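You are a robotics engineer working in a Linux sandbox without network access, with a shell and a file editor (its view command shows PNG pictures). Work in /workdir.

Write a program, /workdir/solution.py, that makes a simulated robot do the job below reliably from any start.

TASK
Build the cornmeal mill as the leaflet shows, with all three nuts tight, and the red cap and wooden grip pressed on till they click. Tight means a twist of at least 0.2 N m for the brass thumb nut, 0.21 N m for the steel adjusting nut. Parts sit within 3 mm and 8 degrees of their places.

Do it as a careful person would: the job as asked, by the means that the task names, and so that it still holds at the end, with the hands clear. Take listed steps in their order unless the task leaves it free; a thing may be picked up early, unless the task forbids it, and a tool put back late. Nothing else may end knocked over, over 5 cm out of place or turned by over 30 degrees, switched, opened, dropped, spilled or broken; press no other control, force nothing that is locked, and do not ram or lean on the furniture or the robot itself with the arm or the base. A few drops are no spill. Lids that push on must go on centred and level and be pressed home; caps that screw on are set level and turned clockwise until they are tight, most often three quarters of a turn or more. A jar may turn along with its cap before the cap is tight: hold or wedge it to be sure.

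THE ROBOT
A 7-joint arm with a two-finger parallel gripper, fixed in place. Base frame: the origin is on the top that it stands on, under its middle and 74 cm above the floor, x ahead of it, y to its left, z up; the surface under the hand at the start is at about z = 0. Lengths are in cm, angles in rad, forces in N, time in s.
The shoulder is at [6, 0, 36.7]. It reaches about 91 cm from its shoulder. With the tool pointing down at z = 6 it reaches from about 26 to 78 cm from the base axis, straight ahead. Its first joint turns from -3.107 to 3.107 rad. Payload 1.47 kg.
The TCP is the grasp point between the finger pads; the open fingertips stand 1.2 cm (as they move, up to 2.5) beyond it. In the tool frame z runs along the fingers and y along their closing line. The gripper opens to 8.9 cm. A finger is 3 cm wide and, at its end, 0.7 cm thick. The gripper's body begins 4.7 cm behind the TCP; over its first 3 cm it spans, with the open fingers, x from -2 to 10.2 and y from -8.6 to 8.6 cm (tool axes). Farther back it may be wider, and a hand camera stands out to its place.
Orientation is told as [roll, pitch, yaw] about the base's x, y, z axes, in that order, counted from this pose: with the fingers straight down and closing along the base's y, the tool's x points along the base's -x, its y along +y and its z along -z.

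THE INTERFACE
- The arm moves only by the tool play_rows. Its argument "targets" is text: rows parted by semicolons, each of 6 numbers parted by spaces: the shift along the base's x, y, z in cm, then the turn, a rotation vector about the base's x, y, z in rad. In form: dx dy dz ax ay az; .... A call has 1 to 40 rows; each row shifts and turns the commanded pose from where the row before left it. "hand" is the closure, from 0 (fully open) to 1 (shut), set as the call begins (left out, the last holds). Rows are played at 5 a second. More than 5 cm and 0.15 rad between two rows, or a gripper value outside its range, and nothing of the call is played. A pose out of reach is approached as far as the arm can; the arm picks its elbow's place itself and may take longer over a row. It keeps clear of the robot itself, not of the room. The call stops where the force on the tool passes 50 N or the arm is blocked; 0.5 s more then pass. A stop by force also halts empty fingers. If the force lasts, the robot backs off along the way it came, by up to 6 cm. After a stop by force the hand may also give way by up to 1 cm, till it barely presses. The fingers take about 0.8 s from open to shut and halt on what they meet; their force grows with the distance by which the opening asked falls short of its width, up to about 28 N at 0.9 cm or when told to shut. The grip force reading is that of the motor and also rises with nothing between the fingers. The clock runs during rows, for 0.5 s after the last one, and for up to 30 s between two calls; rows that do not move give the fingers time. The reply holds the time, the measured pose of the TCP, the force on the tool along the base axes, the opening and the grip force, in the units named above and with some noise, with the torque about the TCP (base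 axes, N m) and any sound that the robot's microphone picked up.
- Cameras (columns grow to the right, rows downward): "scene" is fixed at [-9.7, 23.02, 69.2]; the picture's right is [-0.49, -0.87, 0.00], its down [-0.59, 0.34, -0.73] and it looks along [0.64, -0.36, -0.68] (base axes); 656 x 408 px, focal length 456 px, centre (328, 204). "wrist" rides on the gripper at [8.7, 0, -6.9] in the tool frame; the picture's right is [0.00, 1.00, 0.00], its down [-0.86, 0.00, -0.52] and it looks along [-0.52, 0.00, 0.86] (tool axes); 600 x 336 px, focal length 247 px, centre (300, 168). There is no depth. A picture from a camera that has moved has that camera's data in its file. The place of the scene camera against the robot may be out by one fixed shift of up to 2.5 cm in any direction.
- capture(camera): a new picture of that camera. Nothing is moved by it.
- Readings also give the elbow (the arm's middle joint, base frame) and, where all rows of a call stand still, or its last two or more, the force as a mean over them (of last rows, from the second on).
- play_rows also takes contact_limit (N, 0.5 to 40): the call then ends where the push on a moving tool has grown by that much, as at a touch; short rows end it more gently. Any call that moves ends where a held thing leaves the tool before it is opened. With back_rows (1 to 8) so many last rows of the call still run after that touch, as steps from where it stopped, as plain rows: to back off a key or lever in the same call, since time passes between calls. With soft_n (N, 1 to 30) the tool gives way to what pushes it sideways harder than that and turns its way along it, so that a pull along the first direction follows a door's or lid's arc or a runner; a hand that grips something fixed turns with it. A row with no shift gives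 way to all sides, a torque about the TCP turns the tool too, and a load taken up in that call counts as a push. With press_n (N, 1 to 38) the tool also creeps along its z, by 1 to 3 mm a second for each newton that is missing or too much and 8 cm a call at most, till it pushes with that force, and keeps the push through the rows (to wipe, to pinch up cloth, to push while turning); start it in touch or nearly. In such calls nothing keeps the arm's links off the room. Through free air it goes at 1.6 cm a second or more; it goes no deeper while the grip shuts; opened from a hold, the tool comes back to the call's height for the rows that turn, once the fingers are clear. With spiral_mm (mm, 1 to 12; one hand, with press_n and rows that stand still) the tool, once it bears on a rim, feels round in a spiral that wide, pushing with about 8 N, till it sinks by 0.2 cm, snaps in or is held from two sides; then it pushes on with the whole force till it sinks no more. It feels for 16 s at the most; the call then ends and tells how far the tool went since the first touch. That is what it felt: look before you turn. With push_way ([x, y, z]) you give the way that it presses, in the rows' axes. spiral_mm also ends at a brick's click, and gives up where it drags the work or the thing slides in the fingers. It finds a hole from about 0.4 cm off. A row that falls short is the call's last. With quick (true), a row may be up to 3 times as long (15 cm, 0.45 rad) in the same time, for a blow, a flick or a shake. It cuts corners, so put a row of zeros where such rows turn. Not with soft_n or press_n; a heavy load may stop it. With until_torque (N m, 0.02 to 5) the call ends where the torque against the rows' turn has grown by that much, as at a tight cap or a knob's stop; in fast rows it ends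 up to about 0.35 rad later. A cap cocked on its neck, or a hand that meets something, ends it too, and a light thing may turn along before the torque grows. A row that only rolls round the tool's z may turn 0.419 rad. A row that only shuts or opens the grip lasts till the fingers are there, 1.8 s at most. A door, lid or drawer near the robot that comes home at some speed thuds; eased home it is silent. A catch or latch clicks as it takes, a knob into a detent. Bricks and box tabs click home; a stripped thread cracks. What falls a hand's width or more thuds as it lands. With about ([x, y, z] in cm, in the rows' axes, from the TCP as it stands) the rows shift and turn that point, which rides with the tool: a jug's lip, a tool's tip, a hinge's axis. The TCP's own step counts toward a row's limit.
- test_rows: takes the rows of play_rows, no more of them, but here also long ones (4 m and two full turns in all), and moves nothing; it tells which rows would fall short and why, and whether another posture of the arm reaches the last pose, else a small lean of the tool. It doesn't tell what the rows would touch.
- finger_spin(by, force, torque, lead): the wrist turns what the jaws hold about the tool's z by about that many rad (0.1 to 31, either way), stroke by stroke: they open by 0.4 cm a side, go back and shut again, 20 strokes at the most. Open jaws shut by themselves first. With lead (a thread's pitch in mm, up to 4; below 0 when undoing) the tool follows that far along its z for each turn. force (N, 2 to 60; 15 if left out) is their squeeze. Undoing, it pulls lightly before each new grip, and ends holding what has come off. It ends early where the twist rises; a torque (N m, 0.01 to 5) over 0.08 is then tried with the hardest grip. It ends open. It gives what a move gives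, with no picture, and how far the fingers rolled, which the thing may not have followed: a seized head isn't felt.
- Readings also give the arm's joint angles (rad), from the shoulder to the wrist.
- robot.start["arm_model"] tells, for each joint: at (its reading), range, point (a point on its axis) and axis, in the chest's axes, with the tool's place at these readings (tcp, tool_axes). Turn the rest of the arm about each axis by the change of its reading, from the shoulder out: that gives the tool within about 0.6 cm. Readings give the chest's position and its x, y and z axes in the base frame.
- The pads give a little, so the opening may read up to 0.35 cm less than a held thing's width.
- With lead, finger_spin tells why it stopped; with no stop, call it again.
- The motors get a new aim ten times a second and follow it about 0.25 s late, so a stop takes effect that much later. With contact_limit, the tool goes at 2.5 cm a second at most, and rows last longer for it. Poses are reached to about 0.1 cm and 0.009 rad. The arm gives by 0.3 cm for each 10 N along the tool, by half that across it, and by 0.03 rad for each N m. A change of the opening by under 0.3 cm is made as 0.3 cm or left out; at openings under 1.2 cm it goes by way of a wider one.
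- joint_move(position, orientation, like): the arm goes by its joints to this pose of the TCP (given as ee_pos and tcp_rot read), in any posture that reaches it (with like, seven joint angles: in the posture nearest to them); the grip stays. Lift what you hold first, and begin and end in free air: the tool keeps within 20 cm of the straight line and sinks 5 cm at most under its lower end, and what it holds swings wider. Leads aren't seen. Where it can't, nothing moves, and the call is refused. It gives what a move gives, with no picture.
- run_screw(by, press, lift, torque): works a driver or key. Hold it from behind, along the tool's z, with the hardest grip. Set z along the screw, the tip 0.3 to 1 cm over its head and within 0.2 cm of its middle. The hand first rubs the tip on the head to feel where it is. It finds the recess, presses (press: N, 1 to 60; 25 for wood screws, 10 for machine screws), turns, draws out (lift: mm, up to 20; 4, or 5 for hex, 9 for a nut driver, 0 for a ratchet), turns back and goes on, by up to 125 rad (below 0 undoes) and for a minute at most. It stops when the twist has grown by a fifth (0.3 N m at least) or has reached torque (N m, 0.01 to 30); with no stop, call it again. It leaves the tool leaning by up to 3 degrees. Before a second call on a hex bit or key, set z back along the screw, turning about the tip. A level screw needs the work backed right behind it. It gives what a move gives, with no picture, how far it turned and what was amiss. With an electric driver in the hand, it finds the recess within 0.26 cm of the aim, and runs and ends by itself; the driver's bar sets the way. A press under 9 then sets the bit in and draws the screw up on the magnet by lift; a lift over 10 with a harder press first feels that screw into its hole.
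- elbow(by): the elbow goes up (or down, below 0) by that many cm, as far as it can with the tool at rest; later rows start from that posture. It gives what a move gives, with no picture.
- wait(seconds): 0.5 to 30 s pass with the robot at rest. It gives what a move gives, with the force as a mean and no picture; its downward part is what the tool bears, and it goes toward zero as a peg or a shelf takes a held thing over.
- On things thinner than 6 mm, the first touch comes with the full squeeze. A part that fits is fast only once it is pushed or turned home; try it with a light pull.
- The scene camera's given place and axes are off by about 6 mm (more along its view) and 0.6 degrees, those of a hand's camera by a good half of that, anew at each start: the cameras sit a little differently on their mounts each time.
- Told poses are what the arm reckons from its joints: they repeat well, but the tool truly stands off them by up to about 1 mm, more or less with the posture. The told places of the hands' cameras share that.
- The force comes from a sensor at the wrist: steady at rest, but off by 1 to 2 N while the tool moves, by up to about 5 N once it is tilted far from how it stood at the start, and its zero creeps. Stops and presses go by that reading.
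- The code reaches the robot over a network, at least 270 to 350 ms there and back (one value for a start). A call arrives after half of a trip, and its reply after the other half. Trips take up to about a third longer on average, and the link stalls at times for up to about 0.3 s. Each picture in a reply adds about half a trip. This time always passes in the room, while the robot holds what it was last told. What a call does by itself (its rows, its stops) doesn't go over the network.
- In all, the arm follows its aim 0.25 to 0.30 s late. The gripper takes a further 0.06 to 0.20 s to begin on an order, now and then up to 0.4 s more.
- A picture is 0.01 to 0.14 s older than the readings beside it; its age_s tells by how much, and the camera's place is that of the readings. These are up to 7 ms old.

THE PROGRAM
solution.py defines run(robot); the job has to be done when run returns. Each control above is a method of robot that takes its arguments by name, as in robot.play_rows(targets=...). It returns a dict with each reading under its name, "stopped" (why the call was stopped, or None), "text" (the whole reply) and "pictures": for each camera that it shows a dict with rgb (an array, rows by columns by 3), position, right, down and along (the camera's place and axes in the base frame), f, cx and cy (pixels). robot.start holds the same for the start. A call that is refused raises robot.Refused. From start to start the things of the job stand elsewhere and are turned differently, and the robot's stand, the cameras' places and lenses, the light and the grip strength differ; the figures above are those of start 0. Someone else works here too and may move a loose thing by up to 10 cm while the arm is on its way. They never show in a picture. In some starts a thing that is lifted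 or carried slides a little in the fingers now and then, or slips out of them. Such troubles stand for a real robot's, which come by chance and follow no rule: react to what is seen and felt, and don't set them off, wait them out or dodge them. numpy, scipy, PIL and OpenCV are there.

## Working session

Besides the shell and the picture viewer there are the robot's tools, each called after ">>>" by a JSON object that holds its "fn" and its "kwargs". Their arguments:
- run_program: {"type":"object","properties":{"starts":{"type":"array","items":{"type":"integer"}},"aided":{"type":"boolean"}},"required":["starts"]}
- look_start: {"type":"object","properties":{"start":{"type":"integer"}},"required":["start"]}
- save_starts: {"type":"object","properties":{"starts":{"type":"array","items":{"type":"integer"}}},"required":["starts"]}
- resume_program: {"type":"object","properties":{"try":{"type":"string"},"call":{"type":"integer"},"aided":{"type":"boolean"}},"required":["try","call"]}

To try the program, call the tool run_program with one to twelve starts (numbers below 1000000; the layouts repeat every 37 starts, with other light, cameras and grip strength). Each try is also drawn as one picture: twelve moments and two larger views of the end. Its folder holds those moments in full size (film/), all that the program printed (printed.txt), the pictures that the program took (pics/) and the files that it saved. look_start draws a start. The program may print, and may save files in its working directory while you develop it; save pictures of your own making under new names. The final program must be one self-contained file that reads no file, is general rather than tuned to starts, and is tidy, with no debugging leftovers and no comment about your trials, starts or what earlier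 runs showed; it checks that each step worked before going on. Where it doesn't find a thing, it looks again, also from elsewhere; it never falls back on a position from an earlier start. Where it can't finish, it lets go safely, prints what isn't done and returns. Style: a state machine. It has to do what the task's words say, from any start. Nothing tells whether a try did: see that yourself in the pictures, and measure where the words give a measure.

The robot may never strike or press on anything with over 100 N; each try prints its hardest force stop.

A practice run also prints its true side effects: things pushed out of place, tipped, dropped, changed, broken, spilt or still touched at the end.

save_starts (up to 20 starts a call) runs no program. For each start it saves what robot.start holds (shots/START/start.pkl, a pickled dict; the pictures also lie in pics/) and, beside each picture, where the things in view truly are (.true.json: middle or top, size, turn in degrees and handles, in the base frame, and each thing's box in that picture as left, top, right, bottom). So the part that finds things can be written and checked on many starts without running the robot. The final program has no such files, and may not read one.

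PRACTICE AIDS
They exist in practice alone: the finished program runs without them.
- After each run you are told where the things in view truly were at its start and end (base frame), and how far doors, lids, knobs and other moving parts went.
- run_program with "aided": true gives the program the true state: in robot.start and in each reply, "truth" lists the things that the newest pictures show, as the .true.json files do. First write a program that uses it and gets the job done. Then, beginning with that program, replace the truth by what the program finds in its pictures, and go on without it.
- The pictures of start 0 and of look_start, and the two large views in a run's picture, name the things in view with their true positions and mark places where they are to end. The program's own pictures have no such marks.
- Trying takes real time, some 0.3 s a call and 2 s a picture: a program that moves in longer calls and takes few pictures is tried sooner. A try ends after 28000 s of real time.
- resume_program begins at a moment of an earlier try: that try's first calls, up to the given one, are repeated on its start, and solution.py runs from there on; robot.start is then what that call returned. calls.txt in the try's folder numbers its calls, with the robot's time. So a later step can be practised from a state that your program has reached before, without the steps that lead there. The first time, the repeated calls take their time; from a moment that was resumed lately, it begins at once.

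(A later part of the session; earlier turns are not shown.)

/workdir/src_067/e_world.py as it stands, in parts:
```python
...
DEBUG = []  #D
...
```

```bash
cd /workdir && awk '/^drag: the adjusting/{f=1} /^== insert/{f=0} f' runs/066_start36/log.txt | grep -v "wait\|capture\|saved" | cut -c1-190 | head -48
```

```text
drag: the adjusting nut was out of reach
== choose adjusting nut
== approach adjusting nut
  #728 t1402.0 play_rows {targets: (4, [0.0, 0.0, 0.0, 0.0, 0.0, 0.0]), hand: 0.5056179775280898} -> [14.3, 33.45, 8.36] [0.902, 0.002, 2.958] F [-1.4, 1.0, -0.2] M [-0.11, -0.09, 0.21] o 4.
  #729 t1403.8 play_rows {targets: (4, [0.023, 0.067, 9.006, -0.001, 0.001, 0.0])} -> [14.35, 33.51, 17.39] [0.901, 0.0, 2.958] F [-1.3, 0.6, -0.1] M [-0.07, -0.1, 0.2] o 4.31 0.2    
  #730 t1406.7 joint_move {like: [1.31, -0.18, 0.0, 2.7, -0.0, 0.87, -0.0]} -> [13.15, 26.36, 17.38] [0.0, -0.248, -1.834] F [-0.9, 0.3, -0.1] M [-0.04, -0.1, 0.08] o 4.31 0.0 [1.262, -0.187
  #731 t1408.2 play_rows {targets: (3, [0.0, 0.001, -7.999, 0.0, 0.0, 0.0])} -> [13.13, 26.34, 9.35] [0.002, -0.251, -1.838] F [-0.9, 0.4, 0.1] M [-0.05, -0.1, 0.07] o 4.31 0.1    
confirm adjusting nut 0.62 [ 0.035 -0.006  0.   ] -0.0
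  #734 t1412.6 play_rows {targets: (5, [0.035, -0.006, -4.0, 0.0, 0.0, 0.0]), contact_limit: 5} -> [13.2, 26.38, 5.37] [0.002, -0.249, -1.838] F [-1.0, 0.4, 0.0] M [-0.05, -0.12, 0.08] o 4.3
confirm adjusting nut 0.59 [-0.031 -0.032  0.   ] -0.0
== grasp adjusting nut
  #737 t1415.7 play_rows {targets: (1, [-0.02, -0.017, 0.0, 0.0, 0.0, 0.0])} -> [13.18, 26.35, 5.36] [0.002, -0.249, -1.838] F [-1.0, 0.5, -0.2] M [-0.08, -0.11, 0.08] o 4.31 0.1    
  #738 t1417.9 play_rows {targets: (7, [0.0, 0.0, -2.0, 0.0, 0.0, 0.0]), contact_limit: 5} -> [13.17, 26.31, 3.38] [0.002, -0.249, -1.836] F [-1.1, 0.6, 0.0] M [-0.08, -0.13, 0.08] o 4.31 0.
  #739 t1420.0 play_rows {targets: (4, [0.0, 0.0, 0.0, 0.0, 0.0, 0.0]), hand: 1.0} -> [13.17, 26.3, 3.38] [0.002, -0.249, -1.836] F [-0.9, 0.1, 0.0] M [-0.05, -0.12, 0.08] o 3.08 28.1    || 
held 0.6 [-0.053 -0.001  0.003] [-0.001 -0.    -0.005]
  #742 t1424.0 play_rows {targets: (6, [0.0, 0.0, 3.0, 0.0, 0.0, 0.0])} -> [13.17, 26.31, 6.34] [0.002, -0.249, -1.838] F [-1.2, 0.2, -0.8] M [-0.03, -0.14, 0.09] o 3.08 27.9    || nut[13.1,
== park adjusting nut
true hold ('steel adjusting nut', array([0.07, 0.03, 0.04]), 0)
park: there is no clear way
== recover adjusting nut
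  #743 t1426.4 play_rows {targets: (5, [0.01, -0.041, 1.981, 0.0, -0.002, -0.005]), contact_limit: 8} -> [13.15, 26.27, 8.35] [0.002, -0.248, -1.838] F [-0.9, 0.4, -1.2] M [-0.07, -0.1, 0.07
== park adjusting nut
true hold ('steel adjusting nut', array([-0.01,  0.07,  0.03]), 0)
  #744 t1428.2 play_rows {targets: (4, [-0.001, -0.068, 10.031, 0.0, 0.001, -0.0])} -> [13.18, 26.13, 18.41] [0.002, -0.249, -1.838] F [-0.9, 0.7, -1.0] M [-0.1, -0.11, 0.07] o 3.08 27.4    
  #745 t1430.0 joint_move {like: [1.21, 0.3, 0.01, 2.06, 0.05, 1.03, 0.15]} -> [20.58, 42.23, 18.35] [0.003, -0.251, -2.098] F [-1.0, 0.3, -0.8] M [-0.04, -0.13, 0.08] o 3.08 28.0 [1.145, 0.
  #746 t1431.7 play_rows {targets: (4, [0.007, 0.024, -11.992, 0.0, 0.0, -0.0])} -> [20.58, 42.34, 6.38] [0.003, -0.25, -2.098] F [-0.9, 0.3, -0.4] M [-0.01, -0.12, 0.07] o 3.08 27.5    || n
track 0.72 0.72 [ 0.008  0.001 -0.005 -0.001  0.001  0.   ] 
  #749 t1436.0 play_rows {targets: (7, [0.0, 0.0, -2.7, 0.0, 0.0, 0.0]), contact_limit: 5} -> [20.55, 42.28, 3.66] [0.003, -0.25, -2.098] F [-0.9, 0.3, -0.8] M [-0.04, -0.1, 0.07] o 3.08 28.
  #750 t1438.3 play_rows {targets: (8, [0.0, 0.0, -0.6, 0.0, 0.0, 0.0]), contact_limit: 3.5} -> [20.56, 42.29, 3.37] [0.003, -0.25, -2.098] F [-1.1, 0.1, 0.4] M [-0.03, -0.12, 0.08] o 3.08 2
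  #751 t1440.2 play_rows {targets: (4, [0.0, 0.0, 0.0, 0.0, 0.0, 0.0]), hand: 0.5056179775280898} -> [20.56, 42.29, 3.37] [0.003, -0.25, -2.098] F [-1.0, 0.3, 0.0] M [-0.04, -0.12, 0.08] o 4
  #752 t1441.9 play_rows {targets: (4, [-0.05, 0.014, 2.5, -0.001, -0.002, 0.003])} -> [20.51, 42.23, 5.79] [0.003, -0.25, -2.098] F [-0.9, 0.4, -0.3] M [-0.07, -0.1, 0.07] o 4.44 0.0    
== choose adjusting nut
== approach adjusting nut
  #753 t1443.9 play_rows {targets: (4, [0.0, 0.0, 0.0, 0.0, 0.0, 0.0]), hand: 0.5056179775280898} -> [20.5, 42.25, 5.8] [0.003, -0.25, -2.098] F [-0.8, 0.7, -0.2] M [-0.1, -0.09, 0.07] o 4.4
  #754 t1445.2 play_rows {targets: (1, [-0.054, 0.06, 2.986, 0.002, -0.001, 0.002])} -> [20.5, 42.31, 8.87] [0.003, -0.25, -2.098] F [-0.9, 0.5, -0.1] M [-0.07, -0.11, 0.08] o 4.44 0.1    
  #755 t1447.8 joint_move {like: [1.24, 0.38, 0.0, 2.35, 0.0, 0.42, 1.5]} -> [20.35, 41.76, 9.21] [0.0, 0.0, 2.878] F [-0.8, 0.2, 0.1] M [-0.03, -0.1, 0.03] o 4.44 0.1 [1.243, 0.375, -0.002,
confirm adjusting nut 0.6 [0.013 0.022 0.   ] -0.0
  #758 t1452.3 play_rows {targets: (5, [0.014, 0.024, -4.001, 0.0, 0.0, 0.0]), contact_limit: 5} -> [20.31, 41.73, 5.14] [0.002, 0.0, 2.88] F [-0.7, 0.5, -0.1] M [-0.07, -0.08, 0.04] o 4.44 
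confirm adjusting nut 0.52 [-0.069 -0.019  0.   ] -0.0
== grasp adjusting nut
  #761 t1455.3 play_rows {targets: (1, [-0.043, -0.008, 0.0, 0.0, 0.0, 0.0])} -> [20.34, 41.75, 5.15] [0.002, 0.0, 2.88] F [-0.9, 0.4, 0.0] M [-0.05, -0.11, 0.04] o 4.44 0.0    
  #762 t1457.6 play_rows {targets: (7, [0.0, 0.0, -2.0, 0.0, 0.0, 0.0]), contact_limit: 5} -> [20.29, 41.73, 3.12] [0.002, 0.0, 2.88] F [-0.9, 0.6, -0.1] M [-0.08, -0.11, 0.04] o 4.44 0.1   
  #763 t1459.7 play_rows {targets: (4, [0.0, 0.0, 0.0, 0.0, 0.0, 0.0]), hand: 1.0} -> [20.31, 41.75, 3.14] [0.0, 0.0, 2.88] F [-0.7, 0.9, 0.3] M [-0.05, -0.11, 0.03] o 3.19 27.5    || nut[20
held 0.41 [0.083 0.001 0.015] [ 0.    -0.    -0.002]
  #766 t1464.0 play_rows {targets: (7, [0.0, 0.0, 3.0, 0.0, 0.0, 0.0])} -> [20.32, 41.7, 6.18] [0.002, 0.0, 2.88] F [-0.8, 0.5, -0.8] M [-0.06, -0.1, 0.03] o 3.19 27.8    || nut[20.3, 41.7, 
== aim adjusting nut
  #767 t1466.7 play_rows {targets: (7, [0.01, -0.117, 20.992, -0.001, -0.001, -0.002])} -> [20.24, 41.56, 27.11] [0.002, 0.0, 2.88] F [-0.8, 0.6, -0.9] M [-0.09, -0.09, 0.03] o 3.19 28.0    
  #768 t1468.4 joint_move {like: [1.12, -0.04, -0.0, 2.26, -0.0, 0.93, 0.97]} -> [25.33, 39.07, 27.2] [0.0, -0.002, -2.993] F [-1.0, 0.5, -0.8] M [-0.07, -0.13, 0.03] o 3.19 28.1 [1.155, -0.
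```

```bash
cd /workdir && cmp solution.py final_067.py && grep -c "DEBUG\|#D\|hook\|truth" solution.py
```

```text
0
```

>>> {"fn": "run_program", "kwargs": {"starts": [72,73,54,55,56]}}

```text
start 72: the program ran to its end; ended at 1928 s after 1002 calls; force stops 0; side effects: none; picture: runs/067_start72/film.png
truly, at the start (base frame, cm): cornmeal mill base middle [44.8, 38.2, 10.3], turned 4.0 degrees; meal scoop box middle [25.8, 26.6, 1.8], turned 0.0 degrees; steel dowel middle [11.0, 45.5, 2.2], turned 0.0 degrees; steel dowel middle [16.0, 45.5, 2.2], turned 0.0 degrees; lower grinding burr middle [11.5, 37.5, 1.3], turned 0.0 degrees; bronze bearing middle [19.0, 37.5, 0.9], turned 0.0 degrees; upper grinding burr middle [26.2, 43.0, 4.7], turned 0.0 degrees; green burr housing middle [69.5, 44.0, 3.3], turned 0.0 degrees; cream hopper middle [77.2, 33.5, 2.5], turned 0.0 degrees; green crank middle [76.8, 6.9, 1.8], turned 5.0 degrees; black spacer middle [11.0, 23.0, 0.9], turned 0.0 degrees; brass thumb nut middle [11.0, 30.0, 1.3], turned 0.0 degrees; brass thumb nut middle [18.0, 30.0, 1.3], turned 0.0 degrees; steel adjusting nut middle [18.9, 8.9, 0.7], turned 147.0 degrees; red spindle cap middle [63.0, 26.5, 1.3], turned 0.0 degrees; wooden crank grip middle [64.0, 34.0, 2.8], turned 0.0 degrees
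truly, at the end (base frame, cm): cornmeal mill base middle [44.8, 38.2, 10.3], turned 4.0 degrees; meal scoop box middle [44.9, 36.4, 2.6], turned 4.0 degrees; upper grinding burr middle [44.7, 40.0, 12.4], turned 8.0 degrees; green burr housing middle [44.8, 39.9, 9.1], turned 4.0 degrees; cream hopper middle [44.9, 39.9, 13.1], turned 46.0 degrees; green crank middle [48.2, 40.2, 17.4], turned 4.0 degrees; black spacer middle [44.6, 39.9, 17.2], turned -7.0 degrees; brass thumb nut middle [52.2, 40.4, 7.8], turned -84.0 degrees; brass thumb nut middle [37.2, 39.4, 7.8], turned 142.0 degrees; steel adjusting nut middle [44.7, 39.9, 18.4], turned -23.0 degrees; red spindle cap middle [44.7, 39.9, 20.4], turned 49.0 degrees; wooden crank grip middle [52.2, 40.4, 19.2], turned 4.0 degrees; mill leaflet middle [45.0, 59.8, 13.3], turned 0.0 degrees; speckled enamel tray middle [19.0, 34.0, 0.8], turned 0.0 degrees; pale yellow enamel tray middle [71.0, 34.0, 0.6], turned 0.0 degrees
approach: the bearing is not where it was
drag: the spacer was out of reach
aim: there is no clear way
line_up: the crank was not in line
The mill is built.

start 73: the program ran to its end; ended at 2033 s after 1056 calls; force stops 1, the hardest at 51 N; side effects: none; picture: runs/067_start73/film.png
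truly, at the start (base frame, cm): cornmeal mill base middle [39.7, 30.9, 10.3], turned 80.0 degrees; meal scoop box middle [20.8, 26.6, 1.8], turned 0.0 degrees; steel dowel middle [6.0, 45.5, 2.2], turned 0.0 degrees; steel dowel middle [11.0, 45.5, 2.2], turned 0.0 degrees; lower grinding burr middle [6.5, 37.5, 1.3], turned 0.0 degrees; bronze bearing middle [14.0, 37.5, 0.9], turned 0.0 degrees; upper grinding burr middle [21.2, 43.0, 4.7], turned 0.0 degrees; green burr housing middle [64.9, 43.0, 3.3], turned -4.0 degrees; cream hopper middle [71.9, 32.0, 2.5], turned -4.0 degrees; green crank middle [68.1, 21.6, 2.2], turned -4.0 degrees; brass thumb nut middle [6.0, 30.0, 1.3], turned 0.0 degrees; brass thumb nut middle [13.0, 30.0, 1.3], turned 0.0 degrees; steel adjusting nut middle [13.0, 23.0, 1.1], turned 0.0 degrees; red spindle cap middle [57.3, 26.0, 1.3], turned -4.0 degrees; wooden crank grip middle [58.8, 33.4, 2.8], turned -4.0 degrees
truly, at the end (base frame, cm): cornmeal mill base middle [39.7, 30.9, 10.3], turned 80.0 degrees; meal scoop box middle [41.4, 30.6, 2.6], turned 79.0 degrees; upper grinding burr middle [37.9, 31.2, 12.4], turned -37.0 degrees; green burr housing middle [38.0, 31.3, 9.1], turned -101.0 degrees; cream hopper middle [37.9, 31.3, 13.1], turned 76.0 degrees; green crank middle [38.5, 34.6, 17.4], turned 80.0 degrees; black spacer middle [37.9, 31.2, 17.2], turned -35.0 degrees; brass thumb nut middle [36.6, 23.8, 7.8], turned -175.0 degrees; brass thumb nut middle [39.3, 38.6, 7.8], turned 66.0 degrees; steel adjusting nut middle [37.9, 31.2, 18.4], turned 84.0 degrees; red spindle cap middle [37.9, 31.2, 20.4], turned -60.0 degrees; wooden crank grip middle [39.2, 38.5, 19.2], turned 2.0 degrees; mill leaflet middle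 [40.0, 59.8, 13.3], turned 0.0 degrees; speckled enamel tray middle [14.0, 34.0, 0.8], turned 0.0 degrees; pale yellow enamel tray middle [65.8, 32.9, 0.6], turned -4.0 degrees
aim: the arm was stopped on its way (the held thing left the tool; the commanded pose is now the measured one)
approach: the dowel is not where it was
aim: the arm was stopped on its way (stopped in row 5: the held thing left the tool; the commanded pose is now the measured one)
drag: the spacer was out of reach
drag: the adjusting nut was out of reach
park: there is no clear way
The mill is built.

start 54: the program ran to its end; ended at 1931 s after 1001 calls; force stops 0; side effects: none; picture: runs/067_start54/film.png
truly, at the start (base frame, cm): cornmeal mill base middle [48.1, -0.6, 10.3], turned -153.0 degrees; meal scoop box middle [30.0, 7.6, 1.8], turned -45.0 degrees; steel dowel middle [32.9, 31.5, 2.2], turned -45.0 degrees; lower grinding burr middle [27.6, 25.5, 1.3], turned -45.0 degrees; bronze bearing middle [32.9, 20.2, 0.9], turned -45.0 degrees; upper grinding burr middle [41.9, 19.0, 4.7], turned -45.0 degrees; green burr housing middle [73.2, -11.0, 3.3], turned -45.0 degrees; cream hopper middle [71.2, -23.8, 2.5], turned -45.0 degrees; green crank middle [59.7, -42.9, 1.8], turned -23.0 degrees; black spacer middle [17.0, 15.6, 0.9], turned -45.0 degrees; brass thumb nut middle [21.9, 20.5, 1.3], turned -45.0 degrees; brass thumb nut middle [26.9, 15.6, 1.3], turned -45.0 degrees; steel adjusting nut middle [21.9, 10.6, 1.1], turned -45.0 degrees; red spindle cap middle [56.2, -18.7, 1.3], turned -45.0 degrees; wooden crank grip middle [62.2, -14.1, 2.8], turned -45.0 degrees; pale yellow enamel tray middle [67.2, -19.1, 0.6], turned -45.0 degrees
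truly, at the end (base frame, cm): cornmeal mill base middle [48.1, -0.6, 10.3], turned -153.0 degrees; meal scoop box middle [47.3, 1.0, 2.6], turned -153.0 degrees; upper grinding burr middle [48.9, -2.2, 12.4], turned 146.0 degrees; green burr housing middle [48.9, -2.2, 9.1], turned 27.0 degrees; cream hopper middle [48.8, -2.1, 13.1], turned -32.0 degrees; green crank middle [45.7, -3.7, 17.4], turned -153.0 degrees; black spacer middle [48.9, -2.2, 17.2], turned -39.0 degrees; brass thumb nut middle [42.2, -5.6, 7.8], turned 106.0 degrees; brass thumb nut middle [55.5, 1.2, 7.8], turned 44.0 degrees; steel adjusting nut middle [48.8, -2.2, 18.4], turned -10.0 degrees; red spindle cap middle [48.8, -2.2, 20.4], turned 42.0 degrees; wooden crank grip middle [42.2, -5.5, 19.2], turned -18.0 degrees; mill leaflet middle [67.0, 17.5, 13.3], turned -45.0 degrees; pale yellow enamel tray middle [67.2, -19.1, 0.6], turned -45.0 degrees; speckled enamel tray middle [30.4, 17.7, 0.8], turned -45.0 degrees
aim: there is no clear way
line_up: the crank was not in line
The mill is built.

start 55: the program ran to its end; ended at 1920 s after 1032 calls; force stops 0; side effects: none; picture: runs/067_start55/film.png
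truly, at the start (base frame, cm): cornmeal mill base middle [45.4, 34.2, 10.3], turned 166.0 degrees; meal scoop box middle [24.9, 26.0, 1.8], turned -2.0 degrees; steel dowel middle [10.6, 45.3, 2.2], turned -2.0 degrees; steel dowel middle [15.6, 45.2, 2.2], turned -2.0 degrees; lower grinding burr middle [10.9, 37.3, 1.3], turned -2.0 degrees; bronze bearing middle [18.4, 37.1, 0.9], turned -2.0 degrees; upper grinding burr middle [25.7, 42.4, 4.7], turned -2.0 degrees; green burr housing middle [69.5, 44.0, 3.3], turned 0.0 degrees; cream hopper middle [77.2, 33.5, 2.5], turned 0.0 degrees; green crank middle [68.8, 13.8, 1.8], turned 130.0 degrees; black spacer middle [14.7, 20.4, 0.9], turned -25.0 degrees; brass thumb nut middle [10.2, 29.8, 1.3], turned -2.0 degrees; brass thumb nut middle [17.2, 29.7, 1.3], turned -2.0 degrees; steel adjusting nut middle [21.3, 12.6, 0.7], turned 153.0 degrees; red spindle cap middle [63.0, 26.5, 1.3], turned 0.0 degrees; wooden crank grip middle [64.0, 34.0, 2.8], turned 0.0 degrees
truly, at the end (base frame, cm): cornmeal mill base middle [45.4, 34.2, 10.3], turned 166.0 degrees; meal scoop box middle [45.8, 36.0, 2.6], turned 166.0 degrees; upper grinding burr middle [45.0, 32.5, 12.4], turned -14.0 degrees; green burr housing middle [45.0, 32.4, 9.1], turned -14.0 degrees; cream hopper middle [45.0, 32.5, 13.1], turned 46.0 degrees; green crank middle [41.5, 33.4, 17.4], turned 166.0 degrees; black spacer middle [45.0, 32.4, 17.2], turned -46.0 degrees; brass thumb nut middle [37.7, 34.4, 7.8], turned 77.0 degrees; brass thumb nut middle [52.2, 30.6, 7.8], turned -13.0 degrees; steel adjusting nut middle [45.0, 32.5, 18.4], turned -126.0 degrees; red spindle cap middle [45.0, 32.5, 20.4], turned 32.0 degrees; wooden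 crank grip middle [37.7, 34.4, 19.2], turned 16.0 degrees; mill leaflet middle [45.1, 59.9, 13.3], turned 0.0 degrees; pale yellow enamel tray middle [71.0, 34.0, 0.6], turned 0.0 degrees; speckled enamel tray middle [18.3, 33.6, 0.8], turned -2.0 degrees
slide: the scoop box does not go into the slot
slide: the scoop box does not go into the slot
drag: the spacer was out of reach
line_up: the crank was not in line
The mill is built.

start 56: the program ran to its end; ended at 1872 s after 1026 calls; force stops 0; side effects: none; picture: runs/067_start56/film.png
truly, at the start (base frame, cm): cornmeal mill base middle [49.4, 28.0, 10.3], turned 1.0 degrees; meal scoop box middle [30.8, 21.6, 1.8], turned 0.0 degrees; steel dowel middle [16.0, 40.5, 2.2], turned 0.0 degrees; steel dowel middle [21.0, 40.5, 2.2], turned 0.0 degrees; lower grinding burr middle [16.5, 32.5, 1.3], turned 0.0 degrees; bronze bearing middle [24.0, 32.5, 0.9], turned 0.0 degrees; upper grinding burr middle [31.2, 38.0, 4.7], turned 0.0 degrees; green burr housing middle [74.5, 39.0, 3.3], turned 0.0 degrees; cream hopper middle [82.2, 28.5, 2.5], turned 0.0 degrees; green crank middle [75.9, 18.0, 2.2], turned -169.0 degrees; black spacer middle [23.7, 19.0, 0.9], turned 21.0 degrees; brass thumb nut middle [16.0, 25.0, 1.3], turned 0.0 degrees; brass thumb nut middle [23.0, 25.0, 1.3], turned 0.0 degrees; steel adjusting nut middle [22.1, 7.6, 0.7], turned -155.0 degrees; red spindle cap middle [68.0, 21.5, 1.3], turned 0.0 degrees; wooden crank grip middle [69.0, 29.0, 2.8], turned 0.0 degrees
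truly, at the end (base frame, cm): cornmeal mill base middle [49.4, 28.0, 10.3], turned 1.0 degrees; meal scoop box middle [49.3, 26.2, 2.6], turned 1.0 degrees; upper grinding burr middle [49.3, 29.7, 12.4], turned 5.0 degrees; green burr housing middle [49.3, 29.7, 9.1], turned -178.0 degrees; cream hopper middle [49.3, 29.7, 13.1], turned 47.0 degrees; green crank middle [52.9, 29.8, 17.4], turned 1.0 degrees; black spacer middle [49.3, 29.7, 17.2], turned -2.0 degrees; brass thumb nut middle [56.8, 29.9, 7.8], turned -72.0 degrees; brass thumb nut middle [41.8, 29.5, 7.8], turned 66.0 degrees; steel adjusting nut middle [49.3, 29.7, 18.4], turned 32.0 degrees; red spindle cap middle [49.3, 29.7, 20.4], turned 46.0 degrees; wooden crank grip middle [56.8, 29.8, 19.2], turned 1.0 degrees; mill leaflet middle [50.0, 54.7, 13.3], turned 0.0 degrees; speckled enamel tray middle [24.0, 29.0, 0.8], turned 0.0 degrees; pale yellow enamel tray middle [76.0, 29.0, 0.6], turned 0.0 degrees
approach: the housing is not where it was
line_up: the crank was not in line
line_up: the crank was not in line
The mill is built.
```

```bash
cd /workdir; cmp solution.py final_067.py; grep -n -i "stop\|force" runs/067_start73/calls.txt | cut -c1-200 | head; sed -n 1,3p runs/067_start73/calls.txt | cut -c1-200; cat runs/067_start73/printed.txt
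```

```text
1 1.7 s play_rows
2 3.7 s play_rows
3 5.0 s elbow
aim: the arm was stopped on its way (the held thing left the tool; the commanded pose is now the measured one)
approach: the dowel is not where it was
aim: the arm was stopped on its way (stopped in row 5: the held thing left the tool; the commanded pose is now the measured one)
drag: the spacer was out of reach
drag: the adjusting nut was out of reach
park: there is no clear way
The mill is built.
```

View /workdir/runs/067_start73/film.png

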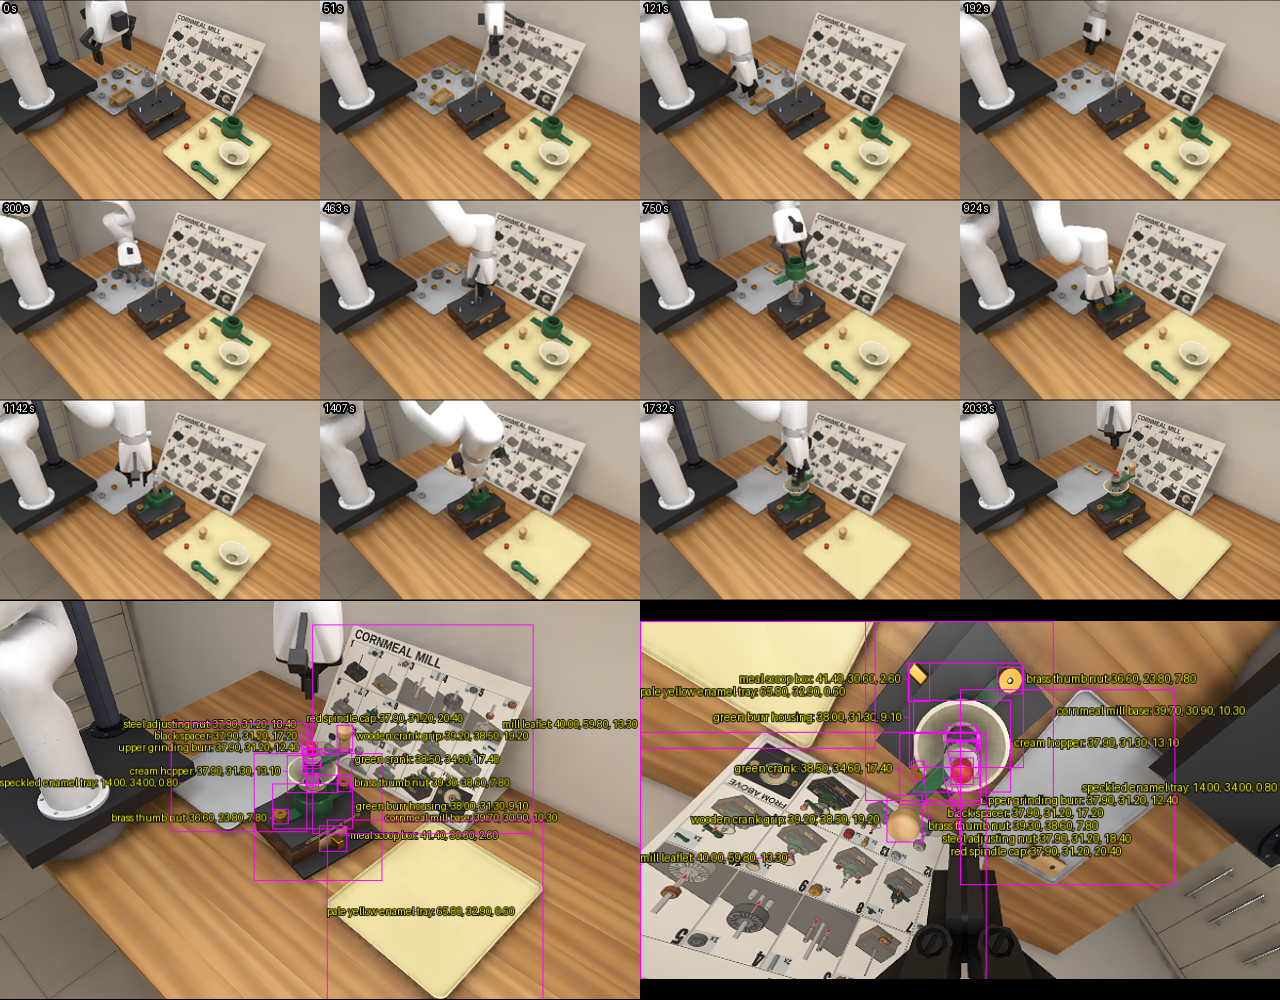

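```bash
cd /workdir && cmp solution.py final_067.py && echo same && wc -l solution.py && ls -d */ | tail -20
```

```text
same
2357 solution.py
__pycache__/
pics/
runs/
shots/
src/
src_046/
src_052/
src_060/
src_065/
src_067/
src_v1/
start0/
v/
```

>>> {"fn": "run_program", "kwargs": {"starts": [57,59,62]}}

```text
start 57: the program ran to its end; ended at 2237 s after 1166 calls; force stops 0; side effects: none; picture: runs/068_start57/film.png
truly, at the start (base frame, cm): cornmeal mill base middle [51.7, -18.5, 10.3], turned -51.0 degrees; meal scoop box middle [33.5, -10.0, 1.8], turned -45.0 degrees; steel dowel middle [36.4, 13.8, 2.2], turned -45.0 degrees; steel dowel middle [40.0, 10.3, 2.2], turned -45.0 degrees; lower grinding burr middle [31.1, 7.8, 1.3], turned -45.0 degrees; bronze bearing middle [36.4, 2.5, 0.9], turned -45.0 degrees; upper grinding burr middle [45.4, 1.3, 4.7], turned -45.0 degrees; green burr housing middle [76.7, -28.6, 3.3], turned -45.0 degrees; cream hopper middle [74.7, -41.5, 2.5], turned -45.0 degrees; green crank middle [47.4, -57.1, 1.8], turned -104.0 degrees; black spacer middle [23.8, -8.3, 0.9], turned 126.0 degrees; brass thumb nut middle [25.5, 2.8, 1.3], turned -45.0 degrees; brass thumb nut middle [30.4, -2.1, 1.3], turned -45.0 degrees; steel adjusting nut middle [18.4, -17.1, 0.7], turned 146.0 degrees; red spindle cap middle [59.8, -36.4, 1.3], turned -45.0 degrees; wooden crank grip middle [65.8, -31.8, 2.8], turned -45.0 degrees
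truly, at the end (base frame, cm): cornmeal mill base middle [51.7, -18.5, 10.3], turned -51.0 degrees; meal scoop box middle [50.3, -19.6, 2.6], turned -51.0 degrees; upper grinding burr middle [53.0, -17.4, 12.4], turned -48.0 degrees; green burr housing middle [53.0, -17.5, 9.1], turned -51.0 degrees; cream hopper middle [53.0, -17.6, 13.1], turned 55.0 degrees; green crank middle [55.2, -20.1, 17.4], turned -51.0 degrees; black spacer middle [53.0, -17.3, 17.2], turned -38.0 degrees; brass thumb nut middle [57.8, -23.1, 7.8], turned -93.0 degrees; brass thumb nut middle [48.3, -11.6, 7.8], turned 25.0 degrees; steel adjusting nut middle [53.0, -17.4, 18.4], turned -70.0 degrees; red spindle cap middle [53.0, -17.4, 20.4], turned -66.0 degrees; wooden crank grip middle [57.8, -23.2, 19.2], turned -36.0 degrees; mill leaflet middle [70.5, -0.2, 13.3], turned -45.0 degrees; pale yellow enamel tray middle [70.7, -36.8, 0.6], turned -45.0 degrees; speckled enamel tray middle [33.9, 0.0, 0.8], turned -45.0 degrees
approach: the scoop box is not where it was
aim: the arm was stopped on its way (stopped in row 4: the held thing left the tool; the commanded pose is now the measured one)
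insert: the upper burr does not go on
insert: the upper burr does not go on
grasp: the adjusting nut has left the fingers
grasp: the adjusting nut has left the fingers
The mill is built.

start 59: the program ran to its end; ended at 2184 s after 1148 calls; force stops 0; side effects: none; picture: runs/068_start59/film.png
truly, at the start (base frame, cm): cornmeal mill base middle [51.5, 32.4, 10.3], turned 92.0 degrees; meal scoop box middle [30.8, 26.6, 1.8], turned 0.0 degrees; steel dowel middle [16.0, 45.5, 2.2], turned 0.0 degrees; steel dowel middle [21.0, 45.5, 2.2], turned 0.0 degrees; lower grinding burr middle [16.5, 37.5, 1.3], turned 0.0 degrees; bronze bearing middle [24.0, 37.5, 0.9], turned 0.0 degrees; upper grinding burr middle [31.2, 43.0, 4.7], turned 0.0 degrees; green burr housing middle [74.5, 44.0, 3.3], turned 0.0 degrees; cream hopper middle [82.2, 33.5, 2.5], turned 0.0 degrees; green crank middle [79.0, 24.9, 2.2], turned -4.0 degrees; black spacer middle [21.6, 11.8, 0.5], turned -13.0 degrees; brass thumb nut middle [16.0, 30.0, 1.3], turned 0.0 degrees; brass thumb nut middle [23.0, 30.0, 1.3], turned 0.0 degrees; steel adjusting nut middle [23.0, 23.0, 1.1], turned 0.0 degrees; red spindle cap middle [68.0, 26.5, 1.3], turned 0.0 degrees; wooden crank grip middle [69.0, 34.0, 2.8], turned 0.0 degrees
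truly, at the end (base frame, cm): cornmeal mill base middle [51.5, 32.4, 10.3], turned 92.0 degrees; meal scoop box middle [53.1, 32.5, 2.6], turned 92.0 degrees; upper grinding burr middle [49.7, 32.4, 12.4], turned -25.0 degrees; green burr housing middle [49.7, 32.4, 9.1], turned 92.0 degrees; cream hopper middle [49.7, 32.5, 13.1], turned 63.0 degrees; green crank middle [49.6, 36.0, 17.4], turned 92.0 degrees; black spacer middle [49.7, 32.3, 17.2], turned -33.0 degrees; brass thumb nut middle [49.5, 39.9, 7.8], turned 141.0 degrees; brass thumb nut middle [50.0, 24.9, 7.8], turned -27.0 degrees; steel adjusting nut middle [49.7, 32.4, 18.4], turned -72.0 degrees; red spindle cap middle [68.0, 26.5, 1.3], turned 0.0 degrees; wooden crank grip middle [76.0, 36.7, 1.8], turned -58.0 degrees; pale yellow enamel tray middle [76.0, 34.0, 0.6], turned 0.0 degrees; mill leaflet middle [50.0, 59.7, 13.3], turned 0.0 degrees
approach: the wooden grip is not where it was
aim: the arm was stopped on its way (stopped in row 4: the held thing left the tool; the commanded pose is now the measured one)
aim: the arm was stopped on its way (stopped in row 4: the held thing left the tool; the commanded pose is now the measured one)
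line_up: the crank was not in line
drag: the wooden grip was out of reach
drag: the wooden grip was out of reach
drag: the wooden grip was out of reach
drag: the wooden grip was out of reach
drag: the wooden grip was out of reach
drag: the wooden grip was out of reach
drag: the wooden grip was out of reach
drag: the wooden grip was out of reach
drag: the wooden grip was out of reach
Not done: wooden grip, red cap.

start 62: the program ran to its end; ended at 1874 s after 958 calls; force stops 0; side effects: none; picture: runs/068_start62/film.png
truly, at the start (base frame, cm): cornmeal mill base middle [52.7, -10.0, 10.3], turned -132.0 degrees; meal scoop box middle [33.5, -3.0, 1.8], turned -45.0 degrees; steel dowel middle [36.4, 20.9, 2.2], turned -45.0 degrees; steel dowel middle [40.0, 17.3, 2.2], turned -45.0 degrees; lower grinding burr middle [31.1, 14.8, 1.3], turned -45.0 degrees; bronze bearing middle [36.4, 9.5, 0.9], turned -45.0 degrees; upper grinding burr middle [45.4, 8.3, 4.7], turned -45.0 degrees; green burr housing middle [76.7, -21.6, 3.3], turned -45.0 degrees; cream hopper middle [74.7, -34.4, 2.5], turned -45.0 degrees; green crank middle [64.9, -39.8, 2.2], turned -45.0 degrees; black spacer middle [24.1, 1.6, 0.9], turned -20.0 degrees; brass thumb nut middle [25.5, 9.9, 1.3], turned -45.0 degrees; brass thumb nut middle [30.4, 4.9, 1.3], turned -45.0 degrees; steel adjusting nut middle [17.7, -7.4, 0.7], turned 8.0 degrees; red spindle cap middle [59.8, -29.3, 1.3], turned -45.0 degrees; wooden crank grip middle [65.8, -24.7, 2.8], turned -45.0 degrees
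truly, at the end (base frame, cm): cornmeal mill base middle [52.7, -10.0, 10.3], turned -132.0 degrees; meal scoop box middle [51.4, -8.8, 2.6], turned -132.0 degrees; upper grinding burr middle [54.0, -11.2, 12.4], turned 49.0 degrees; green burr housing middle [54.1, -11.2, 9.1], turned -132.0 degrees; cream hopper middle [54.2, -11.1, 13.1], turned -72.0 degrees; green crank middle [51.7, -13.8, 17.4], turned -132.0 degrees; black spacer middle [54.1, -11.1, 17.2], turned -68.0 degrees; brass thumb nut middle [49.0, -16.7, 7.8], turned -176.0 degrees; brass thumb nut middle [59.1, -5.5, 7.8], turned 4.0 degrees; steel adjusting nut middle [54.0, -11.1, 18.4], turned 62.0 degrees; red spindle cap middle [54.0, -11.1, 20.4], turned -57.0 degrees; wooden crank grip middle [49.0, -16.8, 19.2], turned -41.0 degrees; mill leaflet middle [70.5, 6.9, 13.3], turned -45.0 degrees; pale yellow enamel tray middle [70.7, -29.7, 0.6], turned -45.0 degrees; speckled enamel tray middle [33.9, 7.1, 0.8], turned -45.0 degrees
line_up: the crank was not in line
The mill is built.
```

```bash
cd /workdir && ls runs/068_start59 && cat runs/068_start59/printed.txt && ls runs/068_start59/pics | tail -40 && tail -120 runs/068_start59/calls.txt | cut -c1-200
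```

```text
calls.txt
film
film.png
pics
printed.txt
solution.py
approach: the wooden grip is not where it was
aim: the arm was stopped on its way (stopped in row 4: the held thing left the tool; the commanded pose is now the measured one)
aim: the arm was stopped on its way (stopped in row 4: the held thing left the tool; the commanded pose is now the measured one)
line_up: the crank was not in line
drag: the wooden grip was out of reach
drag: the wooden grip was out of reach
drag: the wooden grip was out of reach
drag: the wooden grip was out of reach
drag: the wooden grip was out of reach
drag: the wooden grip was out of reach
drag: the wooden grip was out of reach
drag: the wooden grip was out of reach
drag: the wooden grip was out of reach
Not done: wooden grip, red cap.
756_wrist.json
756_wrist.png
764_wrist.json
764_wrist.png
776_wrist.json
776_wrist.png
780_wrist.json
780_wrist.png
783_wrist.json
783_wrist.png
788_wrist.json
788_wrist.png
797_wrist.json
797_wrist.png
812_wrist.json
812_wrist.png
817_wrist.json
817_wrist.png
820_wrist.json
820_wrist.png
825_wrist.json
825_wrist.png
831_wrist.json
831_wrist.png
841_wrist.json
841_wrist.png
847_wrist.json
847_wrist.png
850_wrist.json
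850_wrist.png
855_wrist.json
855_wrist.png
862_wrist.json
862_wrist.png
967_wrist.json
967_wrist.png
993_wrist.json
993_wrist.png
997_wrist.json
997_wrist.png
1029 1923.2 s joint_move
1030 1924.5 s wait
1031 1924.9 s capture
1032 1927.9 s joint_move
1033 1929.2 s wait
1034 1929.5 s capture
1035 1934.2 s joint_move
1036 1935.5 s wait
1037 1935.8 s capture
1038 1938.4 s joint_move
1039 1939.7 s wait
1040 1940.0 s capture
1041 1943.8 s joint_move
1042 1945.1 s wait
1043 1945.4 s capture
1044 1956.0 s play_rows
1045 1958.5 s joint_move
1046 1959.8 s wait
1047 1960.2 s capture
1048 1964.3 s play_rows
1049 1967.7 s play_rows
1050 1968.7 s play_rows
1051 1970.4 s play_rows
1052 1972.0 s play_rows
1053 1973.5 s joint_move
1054 1974.9 s wait
1055 1975.2 s capture
1056 1978.2 s joint_move
1057 1979.6 s wait
1058 1979.9 s capture
1059 1984.4 s joint_move
1060 1985.8 s wait
1061 1986.1 s capture
1062 1988.7 s joint_move
1063 1990.0 s wait
1064 1990.4 s capture
1065 1994.1 s joint_move
1066 1995.4 s wait
1067 1995.8 s capture
1068 2006.0 s play_rows
1069 2008.7 s joint_move
1070 2010.0 s wait
1071 2010.3 s capture
1072 2014.4 s play_rows
1073 2017.7 s play_rows
1074 2018.7 s play_rows
1075 2020.4 s play_rows
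1076 2022.0 s play_rows
1077 2025.7 s joint_move
1078 2027.0 s wait
1079 2027.4 s capture
1080 2030.4 s joint_move
1081 2031.7 s wait
1082 2032.0 s capture
1083 2036.6 s joint_move
1084 2038.0 s wait
1085 2038.3 s capture
1086 2040.8 s joint_move
1087 2042.2 s wait
1088 2042.5 s capture
1089 2046.2 s joint_move
1090 2047.5 s wait
1091 2047.9 s capture
1092 2057.6 s play_rows
1093 2060.3 s joint_move
1094 2061.6 s wait
1095 2061.9 s capture
1096 2066.0 s play_rows
1097 2069.3 s play_rows
1098 2070.3 s play_rows
1099 2072.0 s play_rows
1100 2073.6 s play_rows
1101 2077.3 s joint_move
1102 2078.6 s wait
1103 2079.0 s capture
1104 2082.0 s joint_move
1105 2083.3 s wait
1106 2083.6 s capture
1107 2088.0 s joint_move
1108 2089.3 s wait
1109 2089.7 s capture
1110 2092.2 s joint_move
1111 2093.6 s wait
1112 2093.9 s capture
1113 2097.6 s joint_move
1114 2098.9 s wait
1115 2099.2 s capture
1116 2109.1 s play_rows
1117 2111.7 s joint_move
1118 2113.0 s wait
1119 2113.3 s capture
1120 2117.4 s play_rows
1121 2120.7 s play_rows
1122 2121.8 s play_rows
1123 2123.6 s play_rows
1124 2125.2 s play_rows
1125 2128.9 s joint_move
1126 2130.2 s wait
1127 2130.5 s capture
1128 2133.5 s joint_move
1129 2134.9 s wait
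1130 2135.2 s capture
1131 2139.6 s joint_move
1132 2140.9 s wait
1133 2141.2 s capture
1134 2143.7 s joint_move
1135 2145.1 s wait
1136 2145.4 s capture
1137 2149.1 s joint_move
1138 2150.4 s wait
1139 2150.7 s capture
1140 2160.3 s play_rows
1141 2162.8 s joint_move
1142 2164.2 s wait
1143 2164.5 s capture
1144 2168.6 s play_rows
1145 2171.8 s play_rows
1146 2172.8 s play_rows
1147 2174.7 s play_rows
1148 2183.9 s play_rows
```

View /workdir/runs/068_start59/film.png

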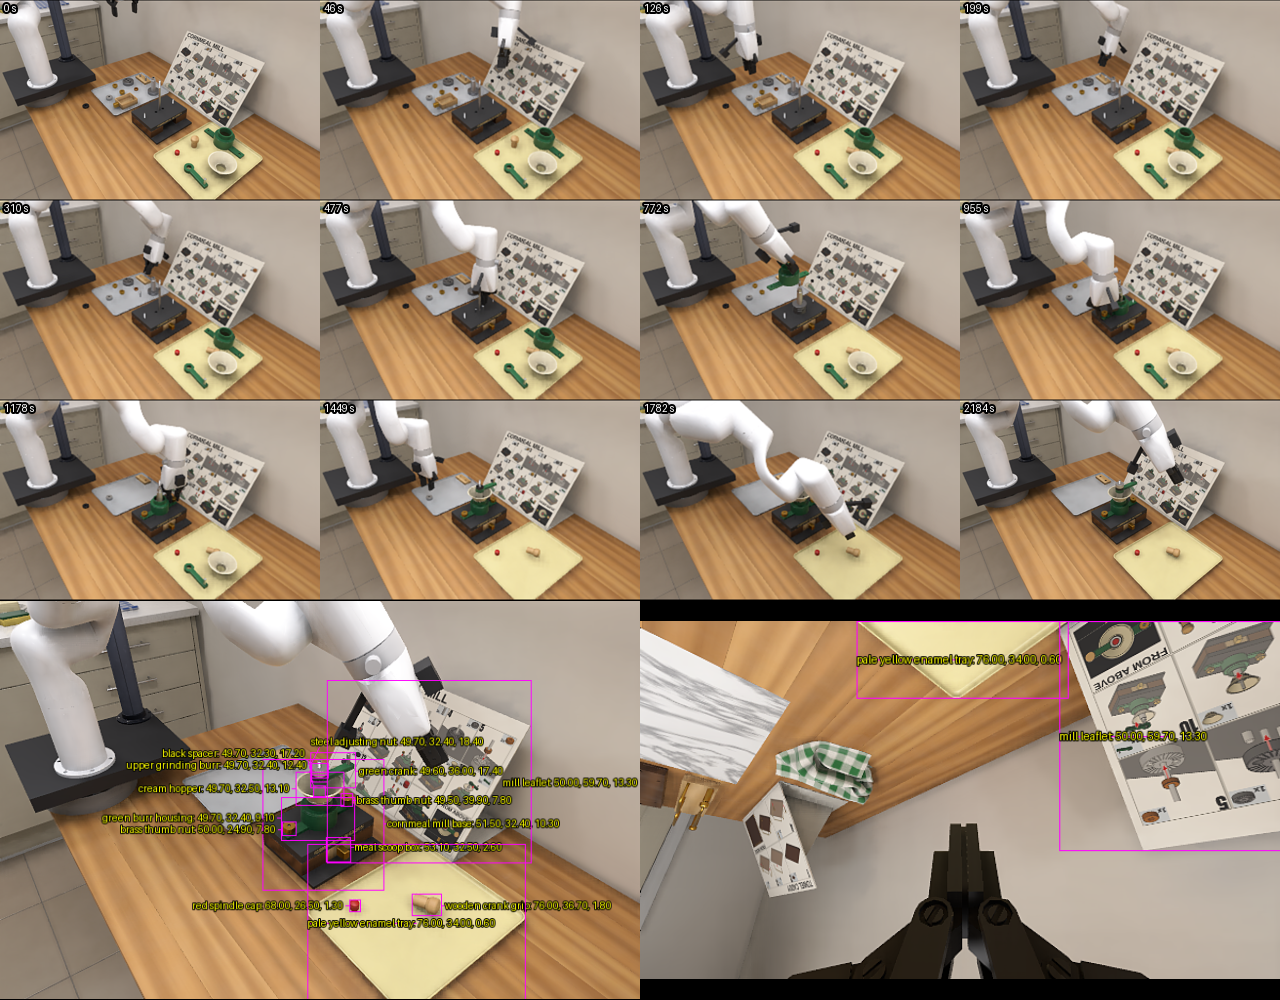

